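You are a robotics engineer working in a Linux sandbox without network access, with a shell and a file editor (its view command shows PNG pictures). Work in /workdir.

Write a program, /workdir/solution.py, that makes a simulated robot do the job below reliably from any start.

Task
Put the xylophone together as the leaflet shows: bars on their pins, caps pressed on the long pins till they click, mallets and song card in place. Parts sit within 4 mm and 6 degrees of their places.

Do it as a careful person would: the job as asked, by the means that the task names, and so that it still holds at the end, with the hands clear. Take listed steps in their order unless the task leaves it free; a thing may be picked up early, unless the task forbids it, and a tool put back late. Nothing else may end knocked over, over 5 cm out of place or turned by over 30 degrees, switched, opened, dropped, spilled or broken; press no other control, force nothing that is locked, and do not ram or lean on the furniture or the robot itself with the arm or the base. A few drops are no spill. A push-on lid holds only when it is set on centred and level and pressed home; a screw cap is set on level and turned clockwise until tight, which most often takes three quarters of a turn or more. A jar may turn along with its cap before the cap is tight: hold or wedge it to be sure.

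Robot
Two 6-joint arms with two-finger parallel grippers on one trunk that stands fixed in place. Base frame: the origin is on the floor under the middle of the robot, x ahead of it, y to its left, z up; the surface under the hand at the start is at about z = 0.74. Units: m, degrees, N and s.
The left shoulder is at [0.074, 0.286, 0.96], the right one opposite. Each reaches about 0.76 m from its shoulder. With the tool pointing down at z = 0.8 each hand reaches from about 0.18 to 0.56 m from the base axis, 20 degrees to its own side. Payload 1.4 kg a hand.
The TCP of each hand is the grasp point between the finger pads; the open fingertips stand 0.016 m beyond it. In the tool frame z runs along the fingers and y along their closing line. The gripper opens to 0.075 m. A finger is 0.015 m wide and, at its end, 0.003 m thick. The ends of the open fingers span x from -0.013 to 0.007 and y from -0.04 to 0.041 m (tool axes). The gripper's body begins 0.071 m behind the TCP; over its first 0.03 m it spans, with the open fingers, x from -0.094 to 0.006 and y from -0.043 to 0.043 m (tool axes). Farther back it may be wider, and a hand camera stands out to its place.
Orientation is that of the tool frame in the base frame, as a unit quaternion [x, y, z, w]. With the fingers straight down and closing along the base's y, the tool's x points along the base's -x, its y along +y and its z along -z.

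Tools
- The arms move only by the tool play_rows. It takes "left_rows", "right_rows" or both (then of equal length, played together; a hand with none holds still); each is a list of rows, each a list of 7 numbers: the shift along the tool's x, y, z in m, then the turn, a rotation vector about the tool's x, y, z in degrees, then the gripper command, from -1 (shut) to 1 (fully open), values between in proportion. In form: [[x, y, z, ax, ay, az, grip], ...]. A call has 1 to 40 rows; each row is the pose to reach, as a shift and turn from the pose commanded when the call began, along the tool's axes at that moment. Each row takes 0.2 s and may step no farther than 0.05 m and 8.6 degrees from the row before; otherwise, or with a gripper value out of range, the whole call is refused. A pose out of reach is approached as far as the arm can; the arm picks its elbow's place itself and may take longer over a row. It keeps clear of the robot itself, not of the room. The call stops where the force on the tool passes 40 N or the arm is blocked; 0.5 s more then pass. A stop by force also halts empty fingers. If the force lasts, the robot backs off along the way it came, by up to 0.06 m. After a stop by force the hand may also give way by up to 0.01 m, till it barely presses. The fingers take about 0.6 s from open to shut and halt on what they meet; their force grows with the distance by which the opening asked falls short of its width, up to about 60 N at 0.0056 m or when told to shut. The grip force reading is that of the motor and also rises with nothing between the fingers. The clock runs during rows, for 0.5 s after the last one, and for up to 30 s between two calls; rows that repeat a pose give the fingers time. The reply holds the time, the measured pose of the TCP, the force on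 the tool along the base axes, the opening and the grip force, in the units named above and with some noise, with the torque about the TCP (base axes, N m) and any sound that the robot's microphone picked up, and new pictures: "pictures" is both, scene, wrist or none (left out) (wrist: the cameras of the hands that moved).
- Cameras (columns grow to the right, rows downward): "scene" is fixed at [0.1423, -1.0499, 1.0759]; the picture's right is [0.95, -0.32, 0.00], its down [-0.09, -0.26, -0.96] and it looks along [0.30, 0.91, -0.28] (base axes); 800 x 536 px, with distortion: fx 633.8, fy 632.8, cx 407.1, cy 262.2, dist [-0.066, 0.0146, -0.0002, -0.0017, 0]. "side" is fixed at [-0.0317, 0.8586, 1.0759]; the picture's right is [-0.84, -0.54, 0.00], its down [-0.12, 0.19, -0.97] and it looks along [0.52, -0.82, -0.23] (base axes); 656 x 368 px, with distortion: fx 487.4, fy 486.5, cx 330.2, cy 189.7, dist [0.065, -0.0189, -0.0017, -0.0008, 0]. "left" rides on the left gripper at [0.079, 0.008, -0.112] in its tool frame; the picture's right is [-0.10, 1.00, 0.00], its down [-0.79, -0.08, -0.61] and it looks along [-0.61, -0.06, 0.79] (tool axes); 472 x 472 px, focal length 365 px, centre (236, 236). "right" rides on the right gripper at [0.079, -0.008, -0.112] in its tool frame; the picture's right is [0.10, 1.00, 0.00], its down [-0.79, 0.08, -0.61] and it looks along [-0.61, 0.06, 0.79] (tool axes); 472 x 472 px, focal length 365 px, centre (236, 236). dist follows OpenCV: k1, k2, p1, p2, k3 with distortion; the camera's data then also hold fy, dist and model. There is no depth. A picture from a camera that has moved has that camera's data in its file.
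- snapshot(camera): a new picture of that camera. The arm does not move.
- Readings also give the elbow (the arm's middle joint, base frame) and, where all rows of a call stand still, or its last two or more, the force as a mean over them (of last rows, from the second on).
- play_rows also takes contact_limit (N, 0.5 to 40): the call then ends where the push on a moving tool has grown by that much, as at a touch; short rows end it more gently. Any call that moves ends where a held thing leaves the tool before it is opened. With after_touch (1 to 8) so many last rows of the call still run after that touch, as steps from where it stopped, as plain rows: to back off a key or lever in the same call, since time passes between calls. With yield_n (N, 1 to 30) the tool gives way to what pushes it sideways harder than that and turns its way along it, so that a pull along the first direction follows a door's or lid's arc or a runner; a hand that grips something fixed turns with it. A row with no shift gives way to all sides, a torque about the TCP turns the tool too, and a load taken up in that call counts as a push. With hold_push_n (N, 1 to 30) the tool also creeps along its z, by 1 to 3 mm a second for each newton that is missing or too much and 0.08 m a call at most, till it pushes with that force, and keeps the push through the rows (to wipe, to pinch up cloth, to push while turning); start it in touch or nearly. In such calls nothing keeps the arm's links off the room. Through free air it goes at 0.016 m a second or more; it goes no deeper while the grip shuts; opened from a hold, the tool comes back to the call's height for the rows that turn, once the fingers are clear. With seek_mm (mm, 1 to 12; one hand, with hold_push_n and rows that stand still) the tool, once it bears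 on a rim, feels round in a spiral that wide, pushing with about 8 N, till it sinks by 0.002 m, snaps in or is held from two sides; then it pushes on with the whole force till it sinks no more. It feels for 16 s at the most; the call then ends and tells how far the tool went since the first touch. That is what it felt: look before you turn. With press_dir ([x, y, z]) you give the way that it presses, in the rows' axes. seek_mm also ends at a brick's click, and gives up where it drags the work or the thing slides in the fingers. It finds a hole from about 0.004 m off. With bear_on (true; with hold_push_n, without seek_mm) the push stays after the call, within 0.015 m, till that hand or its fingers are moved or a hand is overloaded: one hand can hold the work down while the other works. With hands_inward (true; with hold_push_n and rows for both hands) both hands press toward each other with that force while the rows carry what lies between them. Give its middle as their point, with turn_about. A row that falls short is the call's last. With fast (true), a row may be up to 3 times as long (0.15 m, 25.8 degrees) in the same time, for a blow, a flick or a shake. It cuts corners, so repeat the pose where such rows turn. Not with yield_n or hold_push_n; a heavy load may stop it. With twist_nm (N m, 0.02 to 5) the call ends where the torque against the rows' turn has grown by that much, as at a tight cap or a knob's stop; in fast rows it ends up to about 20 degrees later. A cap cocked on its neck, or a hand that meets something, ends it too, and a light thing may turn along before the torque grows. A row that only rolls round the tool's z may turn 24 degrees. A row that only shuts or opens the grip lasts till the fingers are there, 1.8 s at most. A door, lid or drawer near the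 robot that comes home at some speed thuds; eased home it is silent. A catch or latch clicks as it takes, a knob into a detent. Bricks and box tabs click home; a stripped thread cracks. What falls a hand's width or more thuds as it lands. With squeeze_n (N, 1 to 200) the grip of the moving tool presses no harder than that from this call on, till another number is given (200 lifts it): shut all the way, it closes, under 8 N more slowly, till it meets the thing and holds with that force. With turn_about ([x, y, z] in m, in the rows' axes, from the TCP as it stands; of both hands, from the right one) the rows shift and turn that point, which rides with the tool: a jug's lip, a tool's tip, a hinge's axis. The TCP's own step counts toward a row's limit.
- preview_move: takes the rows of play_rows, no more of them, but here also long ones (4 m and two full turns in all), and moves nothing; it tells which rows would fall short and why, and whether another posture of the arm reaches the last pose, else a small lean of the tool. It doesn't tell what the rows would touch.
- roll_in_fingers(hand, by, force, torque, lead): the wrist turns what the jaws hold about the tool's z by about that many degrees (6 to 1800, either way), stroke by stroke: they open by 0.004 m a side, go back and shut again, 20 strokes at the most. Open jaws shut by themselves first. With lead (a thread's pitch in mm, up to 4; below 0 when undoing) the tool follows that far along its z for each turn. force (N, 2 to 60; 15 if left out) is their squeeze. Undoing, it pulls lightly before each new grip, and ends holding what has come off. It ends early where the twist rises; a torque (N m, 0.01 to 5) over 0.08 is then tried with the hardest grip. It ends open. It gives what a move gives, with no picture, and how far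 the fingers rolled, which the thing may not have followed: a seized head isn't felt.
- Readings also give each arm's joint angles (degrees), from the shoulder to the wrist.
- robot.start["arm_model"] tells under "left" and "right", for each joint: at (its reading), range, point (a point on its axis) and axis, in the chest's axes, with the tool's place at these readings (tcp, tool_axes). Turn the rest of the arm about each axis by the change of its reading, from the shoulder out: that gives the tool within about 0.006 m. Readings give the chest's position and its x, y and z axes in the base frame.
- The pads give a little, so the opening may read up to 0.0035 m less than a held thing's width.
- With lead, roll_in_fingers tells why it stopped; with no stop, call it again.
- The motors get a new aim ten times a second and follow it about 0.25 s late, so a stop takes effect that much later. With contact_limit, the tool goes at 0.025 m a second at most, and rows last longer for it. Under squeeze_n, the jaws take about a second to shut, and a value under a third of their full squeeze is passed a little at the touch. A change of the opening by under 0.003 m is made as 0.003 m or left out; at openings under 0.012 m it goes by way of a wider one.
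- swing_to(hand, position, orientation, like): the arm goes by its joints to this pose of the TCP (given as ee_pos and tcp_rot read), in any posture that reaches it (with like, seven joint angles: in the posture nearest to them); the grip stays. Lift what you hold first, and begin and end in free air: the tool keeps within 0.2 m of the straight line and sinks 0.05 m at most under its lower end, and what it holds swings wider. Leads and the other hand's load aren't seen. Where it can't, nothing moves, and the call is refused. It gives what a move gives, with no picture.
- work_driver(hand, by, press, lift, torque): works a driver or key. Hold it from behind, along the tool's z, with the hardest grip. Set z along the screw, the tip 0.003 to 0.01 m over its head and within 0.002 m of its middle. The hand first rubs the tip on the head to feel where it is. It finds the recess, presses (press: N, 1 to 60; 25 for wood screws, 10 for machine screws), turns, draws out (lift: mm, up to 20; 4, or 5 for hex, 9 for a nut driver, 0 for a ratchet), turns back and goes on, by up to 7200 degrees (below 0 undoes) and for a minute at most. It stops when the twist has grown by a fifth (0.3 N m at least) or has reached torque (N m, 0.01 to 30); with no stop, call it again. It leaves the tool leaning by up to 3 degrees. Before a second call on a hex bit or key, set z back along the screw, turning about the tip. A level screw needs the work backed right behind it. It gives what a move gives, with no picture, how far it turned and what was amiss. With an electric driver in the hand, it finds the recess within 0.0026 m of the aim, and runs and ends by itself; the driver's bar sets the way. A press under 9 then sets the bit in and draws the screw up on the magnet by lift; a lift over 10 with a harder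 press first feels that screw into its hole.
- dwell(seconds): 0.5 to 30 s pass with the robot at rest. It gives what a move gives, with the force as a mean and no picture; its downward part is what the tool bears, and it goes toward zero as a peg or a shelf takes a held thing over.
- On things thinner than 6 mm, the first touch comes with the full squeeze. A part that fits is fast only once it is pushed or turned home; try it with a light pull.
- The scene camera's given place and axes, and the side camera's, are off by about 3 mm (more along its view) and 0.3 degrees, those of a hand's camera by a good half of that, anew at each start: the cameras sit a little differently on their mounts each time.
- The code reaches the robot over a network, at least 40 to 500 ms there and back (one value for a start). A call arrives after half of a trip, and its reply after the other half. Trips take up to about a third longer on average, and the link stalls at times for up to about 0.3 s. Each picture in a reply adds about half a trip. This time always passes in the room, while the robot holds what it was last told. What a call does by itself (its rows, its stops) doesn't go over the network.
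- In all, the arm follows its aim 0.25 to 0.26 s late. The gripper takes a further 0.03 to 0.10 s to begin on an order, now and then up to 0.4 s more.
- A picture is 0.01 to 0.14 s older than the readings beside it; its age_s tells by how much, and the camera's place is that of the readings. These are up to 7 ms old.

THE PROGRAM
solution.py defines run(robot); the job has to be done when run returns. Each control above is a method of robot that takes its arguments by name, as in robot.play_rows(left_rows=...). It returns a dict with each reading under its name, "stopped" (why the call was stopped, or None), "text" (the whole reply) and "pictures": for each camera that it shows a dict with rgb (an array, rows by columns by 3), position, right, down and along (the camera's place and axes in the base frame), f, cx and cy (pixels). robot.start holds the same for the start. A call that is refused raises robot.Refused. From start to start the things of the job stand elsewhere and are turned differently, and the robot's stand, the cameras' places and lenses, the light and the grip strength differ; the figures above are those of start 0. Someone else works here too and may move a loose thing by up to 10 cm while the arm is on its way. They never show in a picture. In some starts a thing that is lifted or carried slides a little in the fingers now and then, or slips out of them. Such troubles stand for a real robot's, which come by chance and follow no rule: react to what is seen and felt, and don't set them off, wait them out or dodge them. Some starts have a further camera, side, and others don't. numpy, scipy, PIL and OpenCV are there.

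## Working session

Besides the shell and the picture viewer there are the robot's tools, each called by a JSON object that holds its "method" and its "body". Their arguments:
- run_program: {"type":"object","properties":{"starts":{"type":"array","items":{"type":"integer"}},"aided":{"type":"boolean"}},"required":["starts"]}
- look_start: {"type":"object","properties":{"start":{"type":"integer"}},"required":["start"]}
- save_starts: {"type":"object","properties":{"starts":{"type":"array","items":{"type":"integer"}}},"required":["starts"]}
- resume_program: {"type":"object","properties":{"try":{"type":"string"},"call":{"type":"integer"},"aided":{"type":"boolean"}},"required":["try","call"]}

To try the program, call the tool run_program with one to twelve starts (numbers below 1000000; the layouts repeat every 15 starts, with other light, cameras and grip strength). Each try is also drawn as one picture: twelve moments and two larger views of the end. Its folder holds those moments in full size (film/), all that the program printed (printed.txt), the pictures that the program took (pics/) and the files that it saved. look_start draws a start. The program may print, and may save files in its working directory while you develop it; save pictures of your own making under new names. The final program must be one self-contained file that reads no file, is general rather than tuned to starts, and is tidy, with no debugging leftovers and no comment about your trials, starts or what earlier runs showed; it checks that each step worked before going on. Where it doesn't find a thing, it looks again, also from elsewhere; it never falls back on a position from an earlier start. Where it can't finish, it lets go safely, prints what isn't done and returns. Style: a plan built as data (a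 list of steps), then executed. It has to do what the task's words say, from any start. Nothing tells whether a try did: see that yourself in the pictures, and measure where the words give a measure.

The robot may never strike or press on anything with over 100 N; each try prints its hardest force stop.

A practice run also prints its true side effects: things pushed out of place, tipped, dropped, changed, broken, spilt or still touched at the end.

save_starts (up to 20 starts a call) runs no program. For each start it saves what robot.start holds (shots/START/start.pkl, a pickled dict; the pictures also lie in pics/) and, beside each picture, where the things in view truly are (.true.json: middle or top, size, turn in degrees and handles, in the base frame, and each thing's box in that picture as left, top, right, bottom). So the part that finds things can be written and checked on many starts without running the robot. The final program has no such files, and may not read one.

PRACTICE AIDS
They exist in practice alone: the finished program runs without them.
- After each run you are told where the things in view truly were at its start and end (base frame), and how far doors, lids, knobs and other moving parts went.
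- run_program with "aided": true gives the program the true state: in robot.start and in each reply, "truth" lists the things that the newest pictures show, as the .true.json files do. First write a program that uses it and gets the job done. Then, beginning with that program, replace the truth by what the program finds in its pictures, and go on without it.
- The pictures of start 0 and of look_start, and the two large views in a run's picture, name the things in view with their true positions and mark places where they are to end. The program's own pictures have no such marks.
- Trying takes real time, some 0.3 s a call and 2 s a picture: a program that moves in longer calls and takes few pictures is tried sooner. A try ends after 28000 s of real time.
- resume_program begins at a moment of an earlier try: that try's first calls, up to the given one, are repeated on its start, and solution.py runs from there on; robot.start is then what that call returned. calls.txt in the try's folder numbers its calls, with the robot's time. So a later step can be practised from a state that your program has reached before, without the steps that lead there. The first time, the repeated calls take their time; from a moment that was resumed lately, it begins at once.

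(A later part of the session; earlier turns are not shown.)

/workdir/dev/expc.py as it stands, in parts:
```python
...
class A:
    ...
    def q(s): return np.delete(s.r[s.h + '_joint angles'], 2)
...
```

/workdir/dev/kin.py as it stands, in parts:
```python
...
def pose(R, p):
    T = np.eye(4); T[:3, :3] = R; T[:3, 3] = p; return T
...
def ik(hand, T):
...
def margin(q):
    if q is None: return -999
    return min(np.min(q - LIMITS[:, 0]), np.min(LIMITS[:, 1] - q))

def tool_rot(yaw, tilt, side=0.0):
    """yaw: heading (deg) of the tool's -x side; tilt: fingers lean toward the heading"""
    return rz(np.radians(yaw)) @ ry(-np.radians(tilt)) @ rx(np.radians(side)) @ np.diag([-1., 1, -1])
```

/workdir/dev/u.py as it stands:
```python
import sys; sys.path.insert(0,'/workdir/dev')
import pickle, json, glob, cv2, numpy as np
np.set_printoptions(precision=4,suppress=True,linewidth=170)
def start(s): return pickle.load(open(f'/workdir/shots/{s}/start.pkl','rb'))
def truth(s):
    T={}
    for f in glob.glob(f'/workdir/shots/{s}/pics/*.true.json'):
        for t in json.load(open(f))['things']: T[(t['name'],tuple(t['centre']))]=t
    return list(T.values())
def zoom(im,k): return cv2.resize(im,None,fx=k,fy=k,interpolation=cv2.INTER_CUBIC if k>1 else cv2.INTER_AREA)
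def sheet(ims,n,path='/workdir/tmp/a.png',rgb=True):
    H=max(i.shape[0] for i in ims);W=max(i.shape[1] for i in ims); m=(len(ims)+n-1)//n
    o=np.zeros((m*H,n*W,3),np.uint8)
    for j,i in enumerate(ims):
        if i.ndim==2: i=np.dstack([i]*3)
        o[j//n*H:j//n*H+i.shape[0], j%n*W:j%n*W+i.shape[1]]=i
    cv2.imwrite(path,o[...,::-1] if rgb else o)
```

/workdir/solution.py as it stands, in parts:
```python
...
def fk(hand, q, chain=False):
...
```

```bash
cd /workdir && cat tmp/t.py; cat > tmp/cov.py <<'E'
import sys; sys.path.insert(0,'/workdir/dev')
from u import *; from kin import *
M=np.load('/workdir/tmp/M_left.npy')
def hullmask(h=0.004):
    m=np.zeros((472,472),np.uint8); Mi=np.linalg.inv(M)
    def draw(P):
        X=np.array(P)@Mi[:3,:3].T+Mi[:3,3]; uv=X[:,:2]/X[:,2:]*364.8+235.7
        cv2.fillConvexPoly(m,cv2.convexHull(uv.astype(np.int32)),1)
    for s in (-1,1):
        tip=[(x,s*(h+y),.016) for x in(-.006,.006) for y in (0,.003)]
        mid=[(x,s*(h+y),-.008) for x in(-.029,.006) for y in (0,.008)]
        top=[(x,s*(h+y),-.06) for x in(-.08,.006) for y in (0,.029)]
        draw(tip+mid); draw(mid+top)
    draw([(x,y,z) for x in(-.094,.007) for y in(-.05,.05) for z in(-.062,-.11)])
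    return cv2.dilate(m,np.ones((15,15)))
mask=hullmask()
gx,gy=np.meshgrid(np.arange(.19,.83,.015),np.arange(-.02,.70,.015)); P=np.c_[gx.ravel(),gy.ravel(),np.full(gx.size,.745)]
P=P[~((P[:,0]>.70)&(P[:,1]<.2))]
def vis(T):
    C=T@M; X=(P-C[:3,3])@C[:3,:3]; z=np.maximum(X[:,2],1e-3); uv=X[:,:2]/z[:,None]*364.8+235.7
    ok=(uv.min(1)>20)&(uv.max(1)<452)&(X[:,2]>0); ok[ok]&=mask[uv[ok,1].astype(int),uv[ok,0].astype(int)]==0
    d=np.linalg.norm(P-C[:3,3],axis=1); return ok&(d<.50)&((C[2,3]-.745)/d>.5)
rng=np.random.default_rng(0); cand=[]
while len(cand)<6000:
    x,y,z=rng.uniform([.18,0.03,.92],[.55,.62,1.02]).round(2); hd=5*rng.integers(-22,23); t=5*rng.integers(-4,5)
    T=pose(tool_rot(hd,t),[x,y,z]); q=ik('left',T)
    if margin(q)<10 or q[2]<50: continue
    C=T@M
    if C[1,3]<0.0: continue
    cand.append(((x,y,z,hd,t),vis(T)))
V=np.array([c[1] for c in cand]).astype(np.float32)
def gain(cnt): return (cnt==0)*1.+(cnt==1)*.35+(cnt==2)*.05
sel=[]; cnt=np.zeros(len(P))
for k in range(11):
    i=np.argmax(V@gain(cnt)); sel.append(i); cnt+=V[i]
for it in range(6):
    for k in range(len(sel)):
        cnt-=V[sel[k]]; sel[k]=np.argmax(V@gain(cnt)); cnt+=V[sel[k]]
print((cnt==0).mean(),(cnt==1).mean())
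for i in sorted(sel,key=lambda i:-cand[i][0][1]): print(tuple(float(v) for v in cand[i][0]), ik('left',pose(tool_rot(*cand[i][0][3:]),cand[i][0][:3])).round(0))
print(P[cnt==0][:,:2].round(2).tolist())
E
python3 tmp/cov.py
```

```text
import sys; sys.path.insert(0,'/workdir/dev')
from fit0 import *
def hulls(op):
    out=[]
    for s in (-1,1):
        h=op/2
        tip=[(x,s*(h+y),.016) for x in(-.006,.006) for y in (0,.003)]
        mid=[(x,s*(h+y),-.008) for x in(-.029,.006) for y in (0,.008)]
        top=[(x,s*(h+y),-.060) for x in(-.08,.006) for y in (0,.029)]
        out+= [np.array(tip+mid),np.array(mid+top)]
    out.append(np.array([(x,y,z) for x in(-.094,.007) for y in(-.05,.05) for z in (-.062,-.11)]))
    return out
ims=[]
L=pickle.load(open('/workdir/runs/003_start9/log.pkl','rb'))
G=[(r['pictures']['left']['rgb'],r['left_opening'],'left') for t,r in L if t=='grip2']
G=[G[1],G[4],G[6]]+[(start(s)['pictures'][h]['rgb'],.075,h) for s,h in[(3,'left'),(3,'right'),(6,'right')]]
for im,op,h in G:
    M=np.linalg.inv(np.load(f'/workdir/tmp/M_{h}.npy')); o=np.clip(im.astype(float)*1.5,0,255).astype(np.uint8)
    for H in hulls(op): cv2.polylines(o,[cv2.convexHull(np.round(proj(M,H)[0]).astype(np.int32))],True,(255,0,0),1)
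    ims.append(o)
sheet(ims,3)
# survey set cover
rng=np.random.default_rng(0); M=np.load('/workdir/tmp/M_left.npy')
mask=np.zeros((472,472),np.uint8)
for H in hulls(.004): cv2.fillConvexPoly(mask,cv2.convexHull(np.round(proj(np.linalg.inv(M),H)[0]).astype(np.int32)),1)
mask[340:]=1; mask=cv2.dilate(mask,np.ones((41,41)))
X,Y=np.meshgrid(np.arange(.19,.83,.02),np.arange(-.1,.73,.02)); P=np.c_[X.ravel(),Y.ravel(),np.full(X.size,.745)]
P=P[(np.hypot(P[:,0]-.07,P[:,1]-.29)<.8)&~((P[:,0]>.72)&(P[:,1]<.15))]
C=[]
while len(C)<2500:
    p=[round(rng.uniform(.2,.56),2),round(rng.uniform(0,.62),2),rng.choice([.92,.95,.98])]; hd=5*rng.integers(-26,27); tl=5*rng.integers(-2,5)
    T=pose(tool_rot(hd,tl),p); q=ik('left',T)
    if margin(q)<9 or q[2]<45: continue
    uv,z=proj(np.linalg.inv(T@M),P); ok=(uv.min(1)>25)&(uv.max(1)<447)&(z>0)
    ok[ok]&=mask[uv[ok,1].astype(int),uv[ok,0].astype(int)]==0
    d=np.linalg.norm(P-(T@M)[:3,3],axis=1); C.append((p,hd,tl,ok*np.clip((.62-d)/.2,0,1),q))
W=np.array([c[3] for c in C]); sel=[]
val=lambda s: (1-np.exp(-1.2*s)).mean(-1)
for k in range(10): sel.append(int(np.argmax(val(W[sel].sum(0)+W))))
for it in range(4):
    for k in range(10): sel[k]=int(np.argmax(val(W[sel].sum(0)-W[sel[k]]+W)))
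s=W[sel].sum(0); print(np.percentile(s,[0,2,10,50]),P[s<.5][:,:2].round(2).tolist())
for k in sorted(sel,key=lambda k:C[k][4][0]): print(C[k][:3],C[k][4].round())
0.011404872991187144 0.06635562467599793
(0.38, 0.6, 0.98, -70.0, -20.0) [ -30.   30.   72.   74.  110. -101.]
(0.21, 0.53, 0.97, -5.0, -5.0) [-47.   8.  99.  76.  94. -52.]
(0.49, 0.52, 0.93, -10.0, 20.0) [-28.  43.  57.  64.  78. -37.]
(0.32, 0.48, 0.96, -70.0, -5.0) [-24.   8. 102.  70.  95. -94.]
(0.52, 0.47, 0.95, 30.0, 20.0) [-20.  43.  52.  65.  93.   9.]
(0.26, 0.42, 0.95, -5.0, 20.0) [-33. -16. 124.  55.  78. -37.]
(0.54, 0.41, 0.94, 5.0, 20.0) [-13.  43.  54.  63.  87.  -8.]
(0.54, 0.29, 0.94, -20.0, 20.0) [  1.  40.  59.  62.  83. -18.]
(0.26, 0.25, 0.98, -45.0, 5.0) [ 18. -10. 113.  73.  88. -27.]
(0.48, 0.21, 0.95, -80.0, 20.0) [ 10.  33.  68.  72.  71. -69.]
(0.37, 0.1, 1.01, 85.0, -20.0) [ 18.  12.  90.  73.  71. 104.]
[[0.81, 0.2], [0.82, 0.2], [0.81, 0.22], [0.82, 0.22], [0.82, 0.56], [0.82, 0.58], [0.81, 0.6], [0.82, 0.6], [0.81, 0.61], [0.82, 0.61], [0.81, 0.62], [0.82, 0.62], [0.81, 0.64], [0.82, 0.64], [0.81, 0.65], [0.82, 0.65], [0.79, 0.67], [0.81, 0.67], [0.82, 0.67], [0.79, 0.68], [0.81, 0.68], [0.82, 0.68]]
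```

```bash
cd /workdir && df -h . | tail -1; du -sh runs/*; head -5 runs/004_start14/calls.txt; sed -n 183,190p runs/004_start14/calls.txt; cat runs/004_start14/pics/184_left.json; python3 - <<'E'
import sys; sys.path.insert(0,'dev')
from u import *
L=pickle.load(open('runs/004_start14/log.pkl','rb'))
for i,(t,r) in enumerate(L):
    if r.get('pictures') and i>0:
        print(i,t,list(r['pictures']), np.abs(cv2.imread(f'runs/004_start14/pics/{i:03d}_left.png')[...,::-1].astype(int)-r['pictures']['left']['rgb']).max())
r=L[184][1]
print({k:v for k,v in r.items() if k not in('pictures','truth')})
for s in range(15):
    a=start(s); print(s,a['left_ee_pos'],a['right_ee_pos'], list(a['pictures']))
E
```

```text
/dev/vda        252G  1.6G   80G   2% /
52M	runs/002_start14
32M	runs/003_start14
32M	runs/003_start9
15M	runs/004_start14
15M	runs/004_start5
14M	runs/004_start7
1 1.6 s swing_to
2 3.3 s swing_to
3 4.6 s play_rows
4 5.9 s play_rows
5 7.2 s play_rows
{"position": [0.5143, 0.1913, 0.9256], "right": [0.9952, -0.0839, 0.0503], "down": [-0.0875, -0.5339, 0.841], "along": [-0.0437, -0.8414, -0.5387], "f": 364.8, "cx": 236.0, "cy": 236.0, "age_s": 0.034}[ WARN:0@0.022] global loadsave.cpp:275 findDecoder imread_('runs/004_start14/pics/153_left.png'): can't open/read file: check file path/integrity
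Traceback (most recent call last):
  File "<stdin>", line 6, in <module>
TypeError: 'NoneType' object is not subscriptable
```

```bash
cd /workdir && wc -l runs/004_start14/calls.txt; tail -22 runs/004_start14/calls.txt;  python3 - <<'E'
import sys; sys.path.insert(0,'dev')
from u import *
L=pickle.load(open('runs/004_start14/log.pkl','rb'))
print(len(L))
fs=sorted(glob.glob('runs/004_start14/pics/*_left.png'))
k=0
for i,(t,r) in enumerate(L):
    if r.get('pictures'):
        print(i,t,list(r['pictures']),fs[k], np.abs(cv2.imread(fs[k])[...,::-1].astype(int)-r['pictures']['left']['rgb']).max()); k+=1; last=r
print({k:v for k,v in last.items() if k not in('pictures','truth')})
for s in range(15):
    a=start(s); print(s,a['left_ee_pos'],a['right_ee_pos'], list(a['pictures']))
E
```

```text
176 runs/004_start14/calls.txt
155 207.5 s play_rows
156 209.6 s play_rows
157 213.0 s play_rows
158 214.8 s play_rows
159 216.5 s play_rows
160 218.2 s play_rows
161 219.9 s play_rows
162 221.6 s play_rows
163 223.3 s play_rows
164 225.0 s play_rows
165 227.1 s play_rows
166 228.3 s play_rows
167 230.8 s play_rows
168 232.9 s play_rows
169 235.0 s play_rows
170 237.1 s play_rows
171 239.2 s play_rows
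172 241.6 s play_rows
173 244.7 s play_rows
174 247.7 s play_rows
175 249.4 s play_rows
176 251.3 s play_rows
177
0 start ['scene', 'right', 'left', 'side'] runs/004_start14/pics/000_left.png 0
153 over ['left'] runs/004_start14/pics/184_left.png 0
156 shut ['left'] runs/004_start14/pics/188_left.png 0
166 held ['scene', 'left'] runs/004_start14/pics/199_left.png 0
{'stopped': None, 'text': "clock: 228.3\nleft_ee_pos: [0.4177, 0.05, 0.7786]\nleft_tcp_rot: [0.682, 0.711, -0.117, 0.129]\nleft_ft_force: [-1.9, 1.8, -0.8]\nleft_mean force: [-0.98, 1.21, -0.73]\nleft_ft_torque: [-0.07, 0.03, 0.06]\nleft_opening: 0.0139\nleft_grip_force: 56.0\nleft_joint angles: [33.4, 41.9, 0.0, 94.1, 31.5, 74.3, -52.4]\nleft_elbow: [0.2241, 0.1918, 1.1571]\nright_ee_pos: [0.2697, -0.4499, 0.9795]\nright_tcp_rot: [0.26, 0.966, 0.0, -0.001]\nright_ft_force: [0.7, 0.6, -0.8]\nright_mean force: [0.16, -0.19, -0.28]\nright_ft_torque: [-0.02, 0.0, -0.03]\nright_opening: 0.075\nright_grip_force: 0.0\nright_joint angles: [-34.8, 6.5, 0.0, 97.8, 75.8, 90.0, -4.7]\nright_elbow: [0.101, -0.329, 1.2221]\nleft joints allow a turn about the tool's z of: [60.0, -180.0]\nchest position: [0.0001, -0.0, 0.96]\nchest axes: [[1.0, 0.0, 0.0], [0.0, 1.0, 0.0], [0.0, 0.0, 1.0]]", 'clock': 228.3, 'left_ee_pos': [0.4177, 0.05, 0.7786], 'left_tcp_rot': [0.682, 0.711, -0.117, 0.129], 'left_ft_force': [-1.9, 1.8, -0.8], 'left_mean force': [-0.98, 1.21, -0.73], 'left_ft_torque': [-0.07, 0.03, 0.06], 'left_opening': 0.0139, 'left_grip_force': 56.0, 'left_joint angles': [33.4, 41.9, 0.0, 94.1, 31.5, 74.3, -52.4], 'left_elbow': [0.2241, 0.1918, 1.1571], 'right_ee_pos': [0.2697, -0.4499, 0.9795], 'right_tcp_rot': [0.26, 0.966, 0.0, -0.001], 'right_ft_force': [0.7, 0.6, -0.8], 'right_mean force': [0.16, -0.19, -0.28], 'right_ft_torque':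 [-0.02, 0.0, -0.03], 'right_opening': 0.075, 'right_grip_force': 0.0, 'right_joint angles': [-34.8, 6.5, 0.0, 97.8, 75.8, 90.0, -4.7], 'right_elbow': [0.101, -0.329, 1.2221], "left joints allow a turn about the tool's z of": [60.0, -180.0], 'chest position': [0.0001, -0.0, 0.96], 'chest axes': [[1.0, 0.0, 0.0], [0.0, 1.0, 0.0], [0.0, 0.0, 1.0]], 'cmd': array([[-0.0334,  0.9993,  0.0145,  0.4145],
       [ 0.9399,  0.0363, -0.3396,  0.0493],
       [-0.3399,  0.0023, -0.9404,  0.7785],
       [ 0.    ,  0.    ,  0.    ,  1.    ]]), 'hand': 'left', 'grip': -1, 'real': 1798817938.9868531}
0 [0.2643, 0.0616, 1.0098] [0.3572, -0.2317, 0.9838] ['scene', 'right', 'left', 'side']
1 [0.3234, 0.0907, 0.9601] [0.2375, -0.4913, 0.9861] ['scene', 'right', 'left', 'side']
2 [0.2606, 0.4655, 0.9568] [0.2646, -0.4589, 0.9933] ['scene', 'right', 'left', 'side']
3 [0.276, 0.5722, 0.9609] [0.2882, -0.4185, 0.9578] ['scene', 'right', 'left', 'side']
4 [0.2058, 0.5111, 0.9582] [0.2681, -0.0526, 0.9845] ['scene', 'right', 'left', 'side']
5 [0.2819, 0.4272, 0.983] [0.3375, -0.2036, 0.9603] ['scene', 'right', 'left', 'side']
6 [0.3496, 0.1866, 0.9599] [0.2677, -0.4515, 0.9575] ['scene', 'right', 'left', 'side']
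7 [0.2732, 0.4463, 0.958] [0.2866, -0.1697, 1.0237] ['scene', 'right', 'left', 'side']
8 [0.3437, 0.1974, 0.9608] [0.268, -0.4524, 1.0033] ['scene', 'right', 'left', 'side']
9 [0.2359, 0.4947, 0.9581] [0.2842, -0.4302, 0.9577] ['scene', 'right', 'left', 'side']
10 [0.3163, 0.1137, 0.9606] [0.3313, -0.2142, 0.9837] ['scene', 'right', 'left', 'side']
11 [0.2775, 0.4386, 0.9589] [0.3395, -0.1993, 0.9617] ['scene', 'right', 'left', 'side']
12 [0.26, 0.468, 0.9571] [0.2986, -0.1452, 1.0131] ['scene', 'right', 'left', 'side']
13 [0.2849, 0.4241, 0.9582] [0.2309, -0.494, 0.9594] ['scene', 'right', 'left', 'side']
14 [0.2888, 0.4168, 0.9589] [0.2897, -0.1629, 0.9925] ['scene', 'right', 'left', 'side']
```

```bash
cd /workdir && cat > dev/a_base.py <<'E'
"""Puts the toy xylophone together: bars, caps, mallets and song card, in the leaflet's order."""
import cv2
import numpy as np
from scipy.spatial.transform import Rotation as Rot

# ----------------------------------------------------------------------------- geometry

UP = np.array([0.0, 0.0, 1.0])
TABLE = 0.74


def rx(deg):
    c, s = np.cos(np.radians(deg)), np.sin(np.radians(deg))
    return np.array([[1, 0, 0], [0, c, -s], [0, s, c]])


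def ry(deg):
    c, s = np.cos(np.radians(deg)), np.sin(np.radians(deg))
    return np.array([[c, 0, s], [0, 1, 0], [-s, 0, c]])


def rz(deg):
    c, s = np.cos(np.radians(deg)), np.sin(np.radians(deg))
    return np.array([[c, -s, 0], [s, c, 0], [0, 0, 1]])


def pose(R=np.eye(3), p=(0, 0, 0)):
    T = np.eye(4)
    T[:3, :3], T[:3, 3] = R, p
    return T


def flat(x, y, yaw=0.0, z=TABLE):
    return pose(rz(yaw), (x, y, z))


def inv(T):
    return pose(T[:3, :3].T, -T[:3, :3].T @ T[:3, 3])


def apply(T, P):
    return np.asarray(P, float) @ T[:3, :3].T + T[:3, 3]


def shifted(T, d):
    return pose(T[:3, :3], T[:3, 3] + d)


def step6(x):
    """The pose for a shift (m) and a rotation vector (rad)."""
    return pose(cv2.Rodrigues(np.array(x[3:], float))[0], x[:3])


def rotvec(R):
    return Rot.from_matrix(R).as_rotvec()


def vector6(T):
    return np.r_[T[:3, 3], rotvec(T[:3, :3])]


def skew(v):
    return np.array([[0, -v[2], v[1]], [v[2], 0, -v[0]], [-v[1], v[0], 0]])


def adjoint(T):
    A = np.zeros((6, 6))
    A[:3, :3] = A[3:, 3:] = T[:3, :3]
    A[:3, 3:] = skew(T[:3, 3]) @ T[:3, :3]
    return A


def yaw_of(T):
    return np.degrees(np.arctan2(T[1, 0], T[0, 0]))


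def wrap(deg, period=360.0):
    return (deg + period / 2) % period - period / 2


def norm(v):
    return np.linalg.norm(v, axis=-1)


def unit(v):
    return v / (np.linalg.norm(v, axis=-1, keepdims=True) + 1e-12)


def tool_rot(heading, tilt, lean=0.0):
    """Fingers down, the camera behind them; tilt leans the fingers toward the heading."""
    return rz(heading) @ ry(-tilt) @ rx(lean) @ np.diag([-1.0, 1.0, -1.0])


# ----------------------------------------------------------------------------- the arms' kinematics

SIDE = {"left": 1.0, "right": -1.0}
PAN_AXIS = {hand: np.array([0.06, 0.3 * s, 0.96]) for hand, s in SIDE.items()}
L_SHOULDER, L_UPPER, L_FORE, L_RISE, L_WRIST, L_HAND, L_OFF = 0.02, 0.264, 0.245, 0.06, 0.074, 0.1664, 0.044
LIMITS = np.array([[-148, 173], [-88, 118], [2, 175], [-88, 88], [2, 178], [-118, 118]], float)
STIFFNESS = np.array([80.0, 80.0, 80.0, 10.0, 10.0, 10.0])
TOOL_AXES = np.array([[0, 0, 1.0], [0, 1, 0], [-1, 0, 0]])
MOUNT = {"left": pose(Rot.from_quat([-0.2173, -0.2395, 0.701, 0.6357]).as_matrix(), (0.079, 0.0076, -0.1124)),
         "right": pose(Rot.from_quat([-0.2395, -0.2173, 0.6357, 0.701]).as_matrix(), (0.079, -0.0076, -0.1124))}


def chain(hand, q):
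    """The tool's pose, and a point on each joint's axis with that axis."""
    s, p = SIDE[hand], PAN_AXIS[hand]
    R = rz(-s * q[0])
    points, axes = [p], [-s * UP]
    for link, angle in (((L_SHOULDER, 0, 0), q[1]), ((0, 0, L_UPPER), q[2] - 90), ((L_FORE, 0, L_RISE), q[3])):
        p = p + R @ link
        points.append(p)
        axes.append(R[:, 1])
        R = R @ ry(angle)
    p = p + L_WRIST * R[:, 0]
    axes.append(s * R[:, 2])
    R = R @ rz(s * (q[4] - 90))
    axes.append(-s * R[:, 0])
    R = R @ rx(-s * q[5])
    return pose(R @ TOOL_AXES, p + R @ (L_HAND, 0, -L_OFF)), np.array(points + [p, p]), np.array(axes)


def forward(hand, q):
    return chain(hand, q)[0]


def inverse(hand, T):
    """Joint angles for a tool pose or a stack of them; NaN where it is out of reach."""
    s, R = SIDE[hand], T[..., :3, :3]
    w = T[..., :3, 3] - L_OFF * R[..., 0] - L_HAND * R[..., 2] - PAN_AXIS[hand]
    pan = np.arctan2(w[..., 1], w[..., 0])
    out = np.cos(pan)[..., None] * R[..., 0, :] + np.sin(pan)[..., None] * R[..., 1, :]
    across = np.cos(pan)[..., None] * R[..., 1, :] - np.sin(pan)[..., None] * R[..., 0, :]
    pitch = np.arctan2(-R[..., 2, 2], out[..., 2])
    yaw = np.arcsin(np.clip(across[..., 2], -1, 1))
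    normal = np.sin(pitch)[..., None] * out + np.cos(pitch)[..., None] * R[..., 2, :]
    roll = np.arctan2(normal[..., 1], -normal[..., 0])
    r = np.hypot(w[..., 0], w[..., 1]) - L_SHOULDER - L_WRIST * np.cos(pitch)
    h = w[..., 2] + L_WRIST * np.sin(pitch)
    fore = np.hypot(L_FORE, L_RISE)
    c = (r * r + h * h - L_UPPER ** 2 - fore ** 2) / (2 * L_UPPER * fore)
    bend = np.arccos(np.where(np.abs(c) <= 1, c, np.nan))
    shoulder = np.arctan2(r, h) - np.arctan2(fore * np.sin(bend), L_UPPER + fore * np.cos(bend))
    elbow = bend + np.arctan2(L_RISE, L_FORE)
    return np.degrees(np.stack([-s * pan, shoulder, elbow, pitch - shoulder - elbow + np.pi / 2,
                                s * yaw + np.pi / 2, -s * roll], -1))


def margin(q):
    """Degrees to the nearest joint limit."""
    return np.nan_to_num(np.minimum(q - LIMITS[:, 0], LIMITS[:, 1] - q).min(-1), nan=-999.0)


def jacobian(hand, q):
    T, points, axes = chain(hand, q)
    return np.r_[np.cross(axes, T[:3, 3] - points).T, axes.T]


def gravity_torque(hand, q):
    T, p, axes = chain(hand, q)
    masses = np.array([0, 1.5, 1.0, 0.45, 0.4, 0.7])
    centres = np.array([p[0], (p[1] + p[2]) / 2, (p[2] + p[3]) / 2, (p[3] + p[4]) / 2, p[4],
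                        apply(T, (-0.035, 0, -0.1))])
    moments = np.cumsum((masses[:, None] * centres)[::-1], 0)[::-1] - np.cumsum(masses[::-1])[::-1, None] * p
    return -9.81 * (moments[:, 1] * axes[:, 0] - moments[:, 0] * axes[:, 1])

E
cat > dev/z_log.py <<'E'


# ---- development only
import pickle, time
class Logged:
    def __init__(s, robot):
        s.robot, s.start, s.Refused, s.log = robot, robot.start, robot.Refused, []
        s.keep('start', {}, robot.start)
    def keep(s, name, kw, r):
        r = dict(r); r['pictures'] = {c: {k: v for k, v in p.items() if k != 'rgb'} for c, p in (r.get('pictures') or {}).items()}
        s.log.append((name, kw, r, time.process_time()))
    def __getattr__(s, name):
        def call(**kw):
            r = getattr(s.robot, name)(**kw); s.keep(name, kw, r); return r
        return call
NOTE = []
_run = run
def run(robot):
    R = Logged(robot)
    try: _run(R)
    finally: pickle.dump((R.log, NOTE), open('log.pkl', 'wb'))
E
cat >> dev/u.py <<'E'

import os
def load(run,rgb=True):
    d=f'/workdir/runs/{run}'; L,N=pickle.load(open(d+'/log.pkl','rb'))
    fs={c:sorted(glob.glob(f'{d}/pics/*_{c}.png'),key=lambda f:int(os.path.basename(f).split('_')[0])) for c in('left','right','scene','side')}
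    for name,kw,r,t in L:
        for c,p in r['pictures'].items():
            p['file']=fs[c].pop(0) if fs[c] else None
            if rgb and p['file']: p['rgb']=cv2.imread(p['file'])[...,::-1].copy()
    return L,N
E
python3 - <<'E'
import sys; sys.path.insert(0,'/workdir/dev')
import numpy as np, kin, a_base as b
rng=np.random.default_rng(0)
for h in('left','right'):
    e=0
    for k in range(200):
        q=rng.uniform([-60,0,40,20,40,-110],[60,60,120,85,140,110])
        T=b.forward(h,q); e=max(e,abs(T-kin.fk(h,q)).max()); 
        q2=b.inverse(h,T); q3=kin.ik(h,T); e=max(e,abs(q2-q3).max())
    print(e, b.gravity_torque(h,q).round(2), b.inverse(h,np.array([T,T])).shape, abs(b.MOUNT[h]-np.load(f'/workdir/tmp/M_{h}.npy')).max())
E
cat > dev/exp4.py <<'E'

SURVEY = [(.21,.03,.93,20,20),(.37,.10,1.01,85,-20),(.26,.25,.98,-45,5),(.46,.16,.95,-90,15),(.52,.18,.92,-20,20),(.54,.29,.94,-20,20),(.54,.41,.94,5,20),
          (.52,.47,.95,30,20),(.49,.52,.93,-10,20),(.38,.60,.98,-70,-20),(.32,.48,.96,-70,-5),(.26,.42,.95,-5,20),(.21,.53,.97,-5,-5)]
class A:
    def __init__(s, robot, h): s.robot, s.h, s.grip = robot, h, 1.0
    def swing(s, T):
        q = inverse(s.h, T)
        s.robot.swing_to(hand=s.h, position=T[:3, 3].tolist(), orientation=Rot.from_matrix(T[:3, :3]).as_quat().tolist(), like=np.insert(q, 2, 0).tolist()); s.aim = q
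    def go(s, q, hold=2, **kw):
        T0 = forward(s.h, s.aim); n = 1
        while True:
            Ts = [forward(s.h, s.aim + (q - s.aim) * k / n) for k in range(n + 1)]
            d = np.array([vector6(inv(a) @ b) for a, b in zip(Ts, Ts[1:])])
            if norm(d[:, :3]).max() < .045 and np.degrees(norm(d[:, 3:])).max() < 8: break
            n += 1
        rows = [vector6(inv(T0) @ T) for T in Ts[1:] + Ts[-1:] * hold]
        s.aim = q
        return s.robot.play_rows(**{s.h + '_rows': [[*r[:3].tolist(), *np.degrees(r[3:]).tolist(), s.grip] for r in rows]}, **kw)
def run(robot):
    fr = [t for t in robot.start['truth'] if 'frame' in t['name']][0]; c = np.array(fr['centre'])
    arms = {h: A(robot, h) for h in SIDE}
    park = {h: pose(tool_rot(30 * s, 0), [0.27, 0.45 * s, 0.98]) for h, s in SIDE.items()}
    for h in ('right', 'left'): arms[h].swing(park[h])
    for h, s in SIDE.items():
        a = arms[h]; a.grip = -0.8
        for x, y, z, hd, t in SURVEY[::-1]:
            r = a.go(inverse(h, pose(tool_rot(hd * s, t), [x, y * s, z])), pictures='wrist')
            if r['stopped']: print(r['stopped'])
        rng = np.random.default_rng(1); n = 0; Q = []
        for k in range(3000):
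            R = tool_rot(rng.uniform(-130, 130), rng.uniform(-15, 25), rng.uniform(-20, 20))
            d = R @ MOUNT[h][:3, :3] @ unit(np.array([0, -.3, 1])); D = rng.uniform(.25, .42)
            cam = np.array([c[0], c[1], .76]) + np.r_[rng.uniform(-.06, .06, 2), 0] - d * D
            T = pose(R, cam - R @ MOUNT[h][:3, 3]); q = inverse(h, T)
            if margin(q) > 8 and q[2] > 48 and T[2, 3] > .88 and T[0, 3] < .55 and T[0, 3] > .24 and T[1, 3] * s > -.15 and cam[0] > .2: Q.append(q)
        if Q:
            Q = np.array(Q); sel = [0]
            for k in range(5): sel.append(np.argmax(np.min([norm((Q - Q[i]) * [2, 2, 2, 2, 2, 1]) for i in sel], 0)))
            for q in sorted(Q[sel].tolist(), key=lambda q: q[5]):
                r = a.go(np.array(q), pictures='wrist')
                if r['stopped']: print(r['stopped'])
        a.go(inverse(h, park[h]))
E
cat dev/a_base.py dev/exp4.py dev/z_log.py > solution.py; python3 -c "import solution"
```

```text
5.684341886080802e-14 [-0.    7.54  5.36  0.59 -0.04  0.03] (2, 6) 0.00017722380893951672
5.684341886080802e-14 [ 0.    6.88  5.43  0.62 -0.07  0.01] (2, 6) 0.0006374599824665039
```

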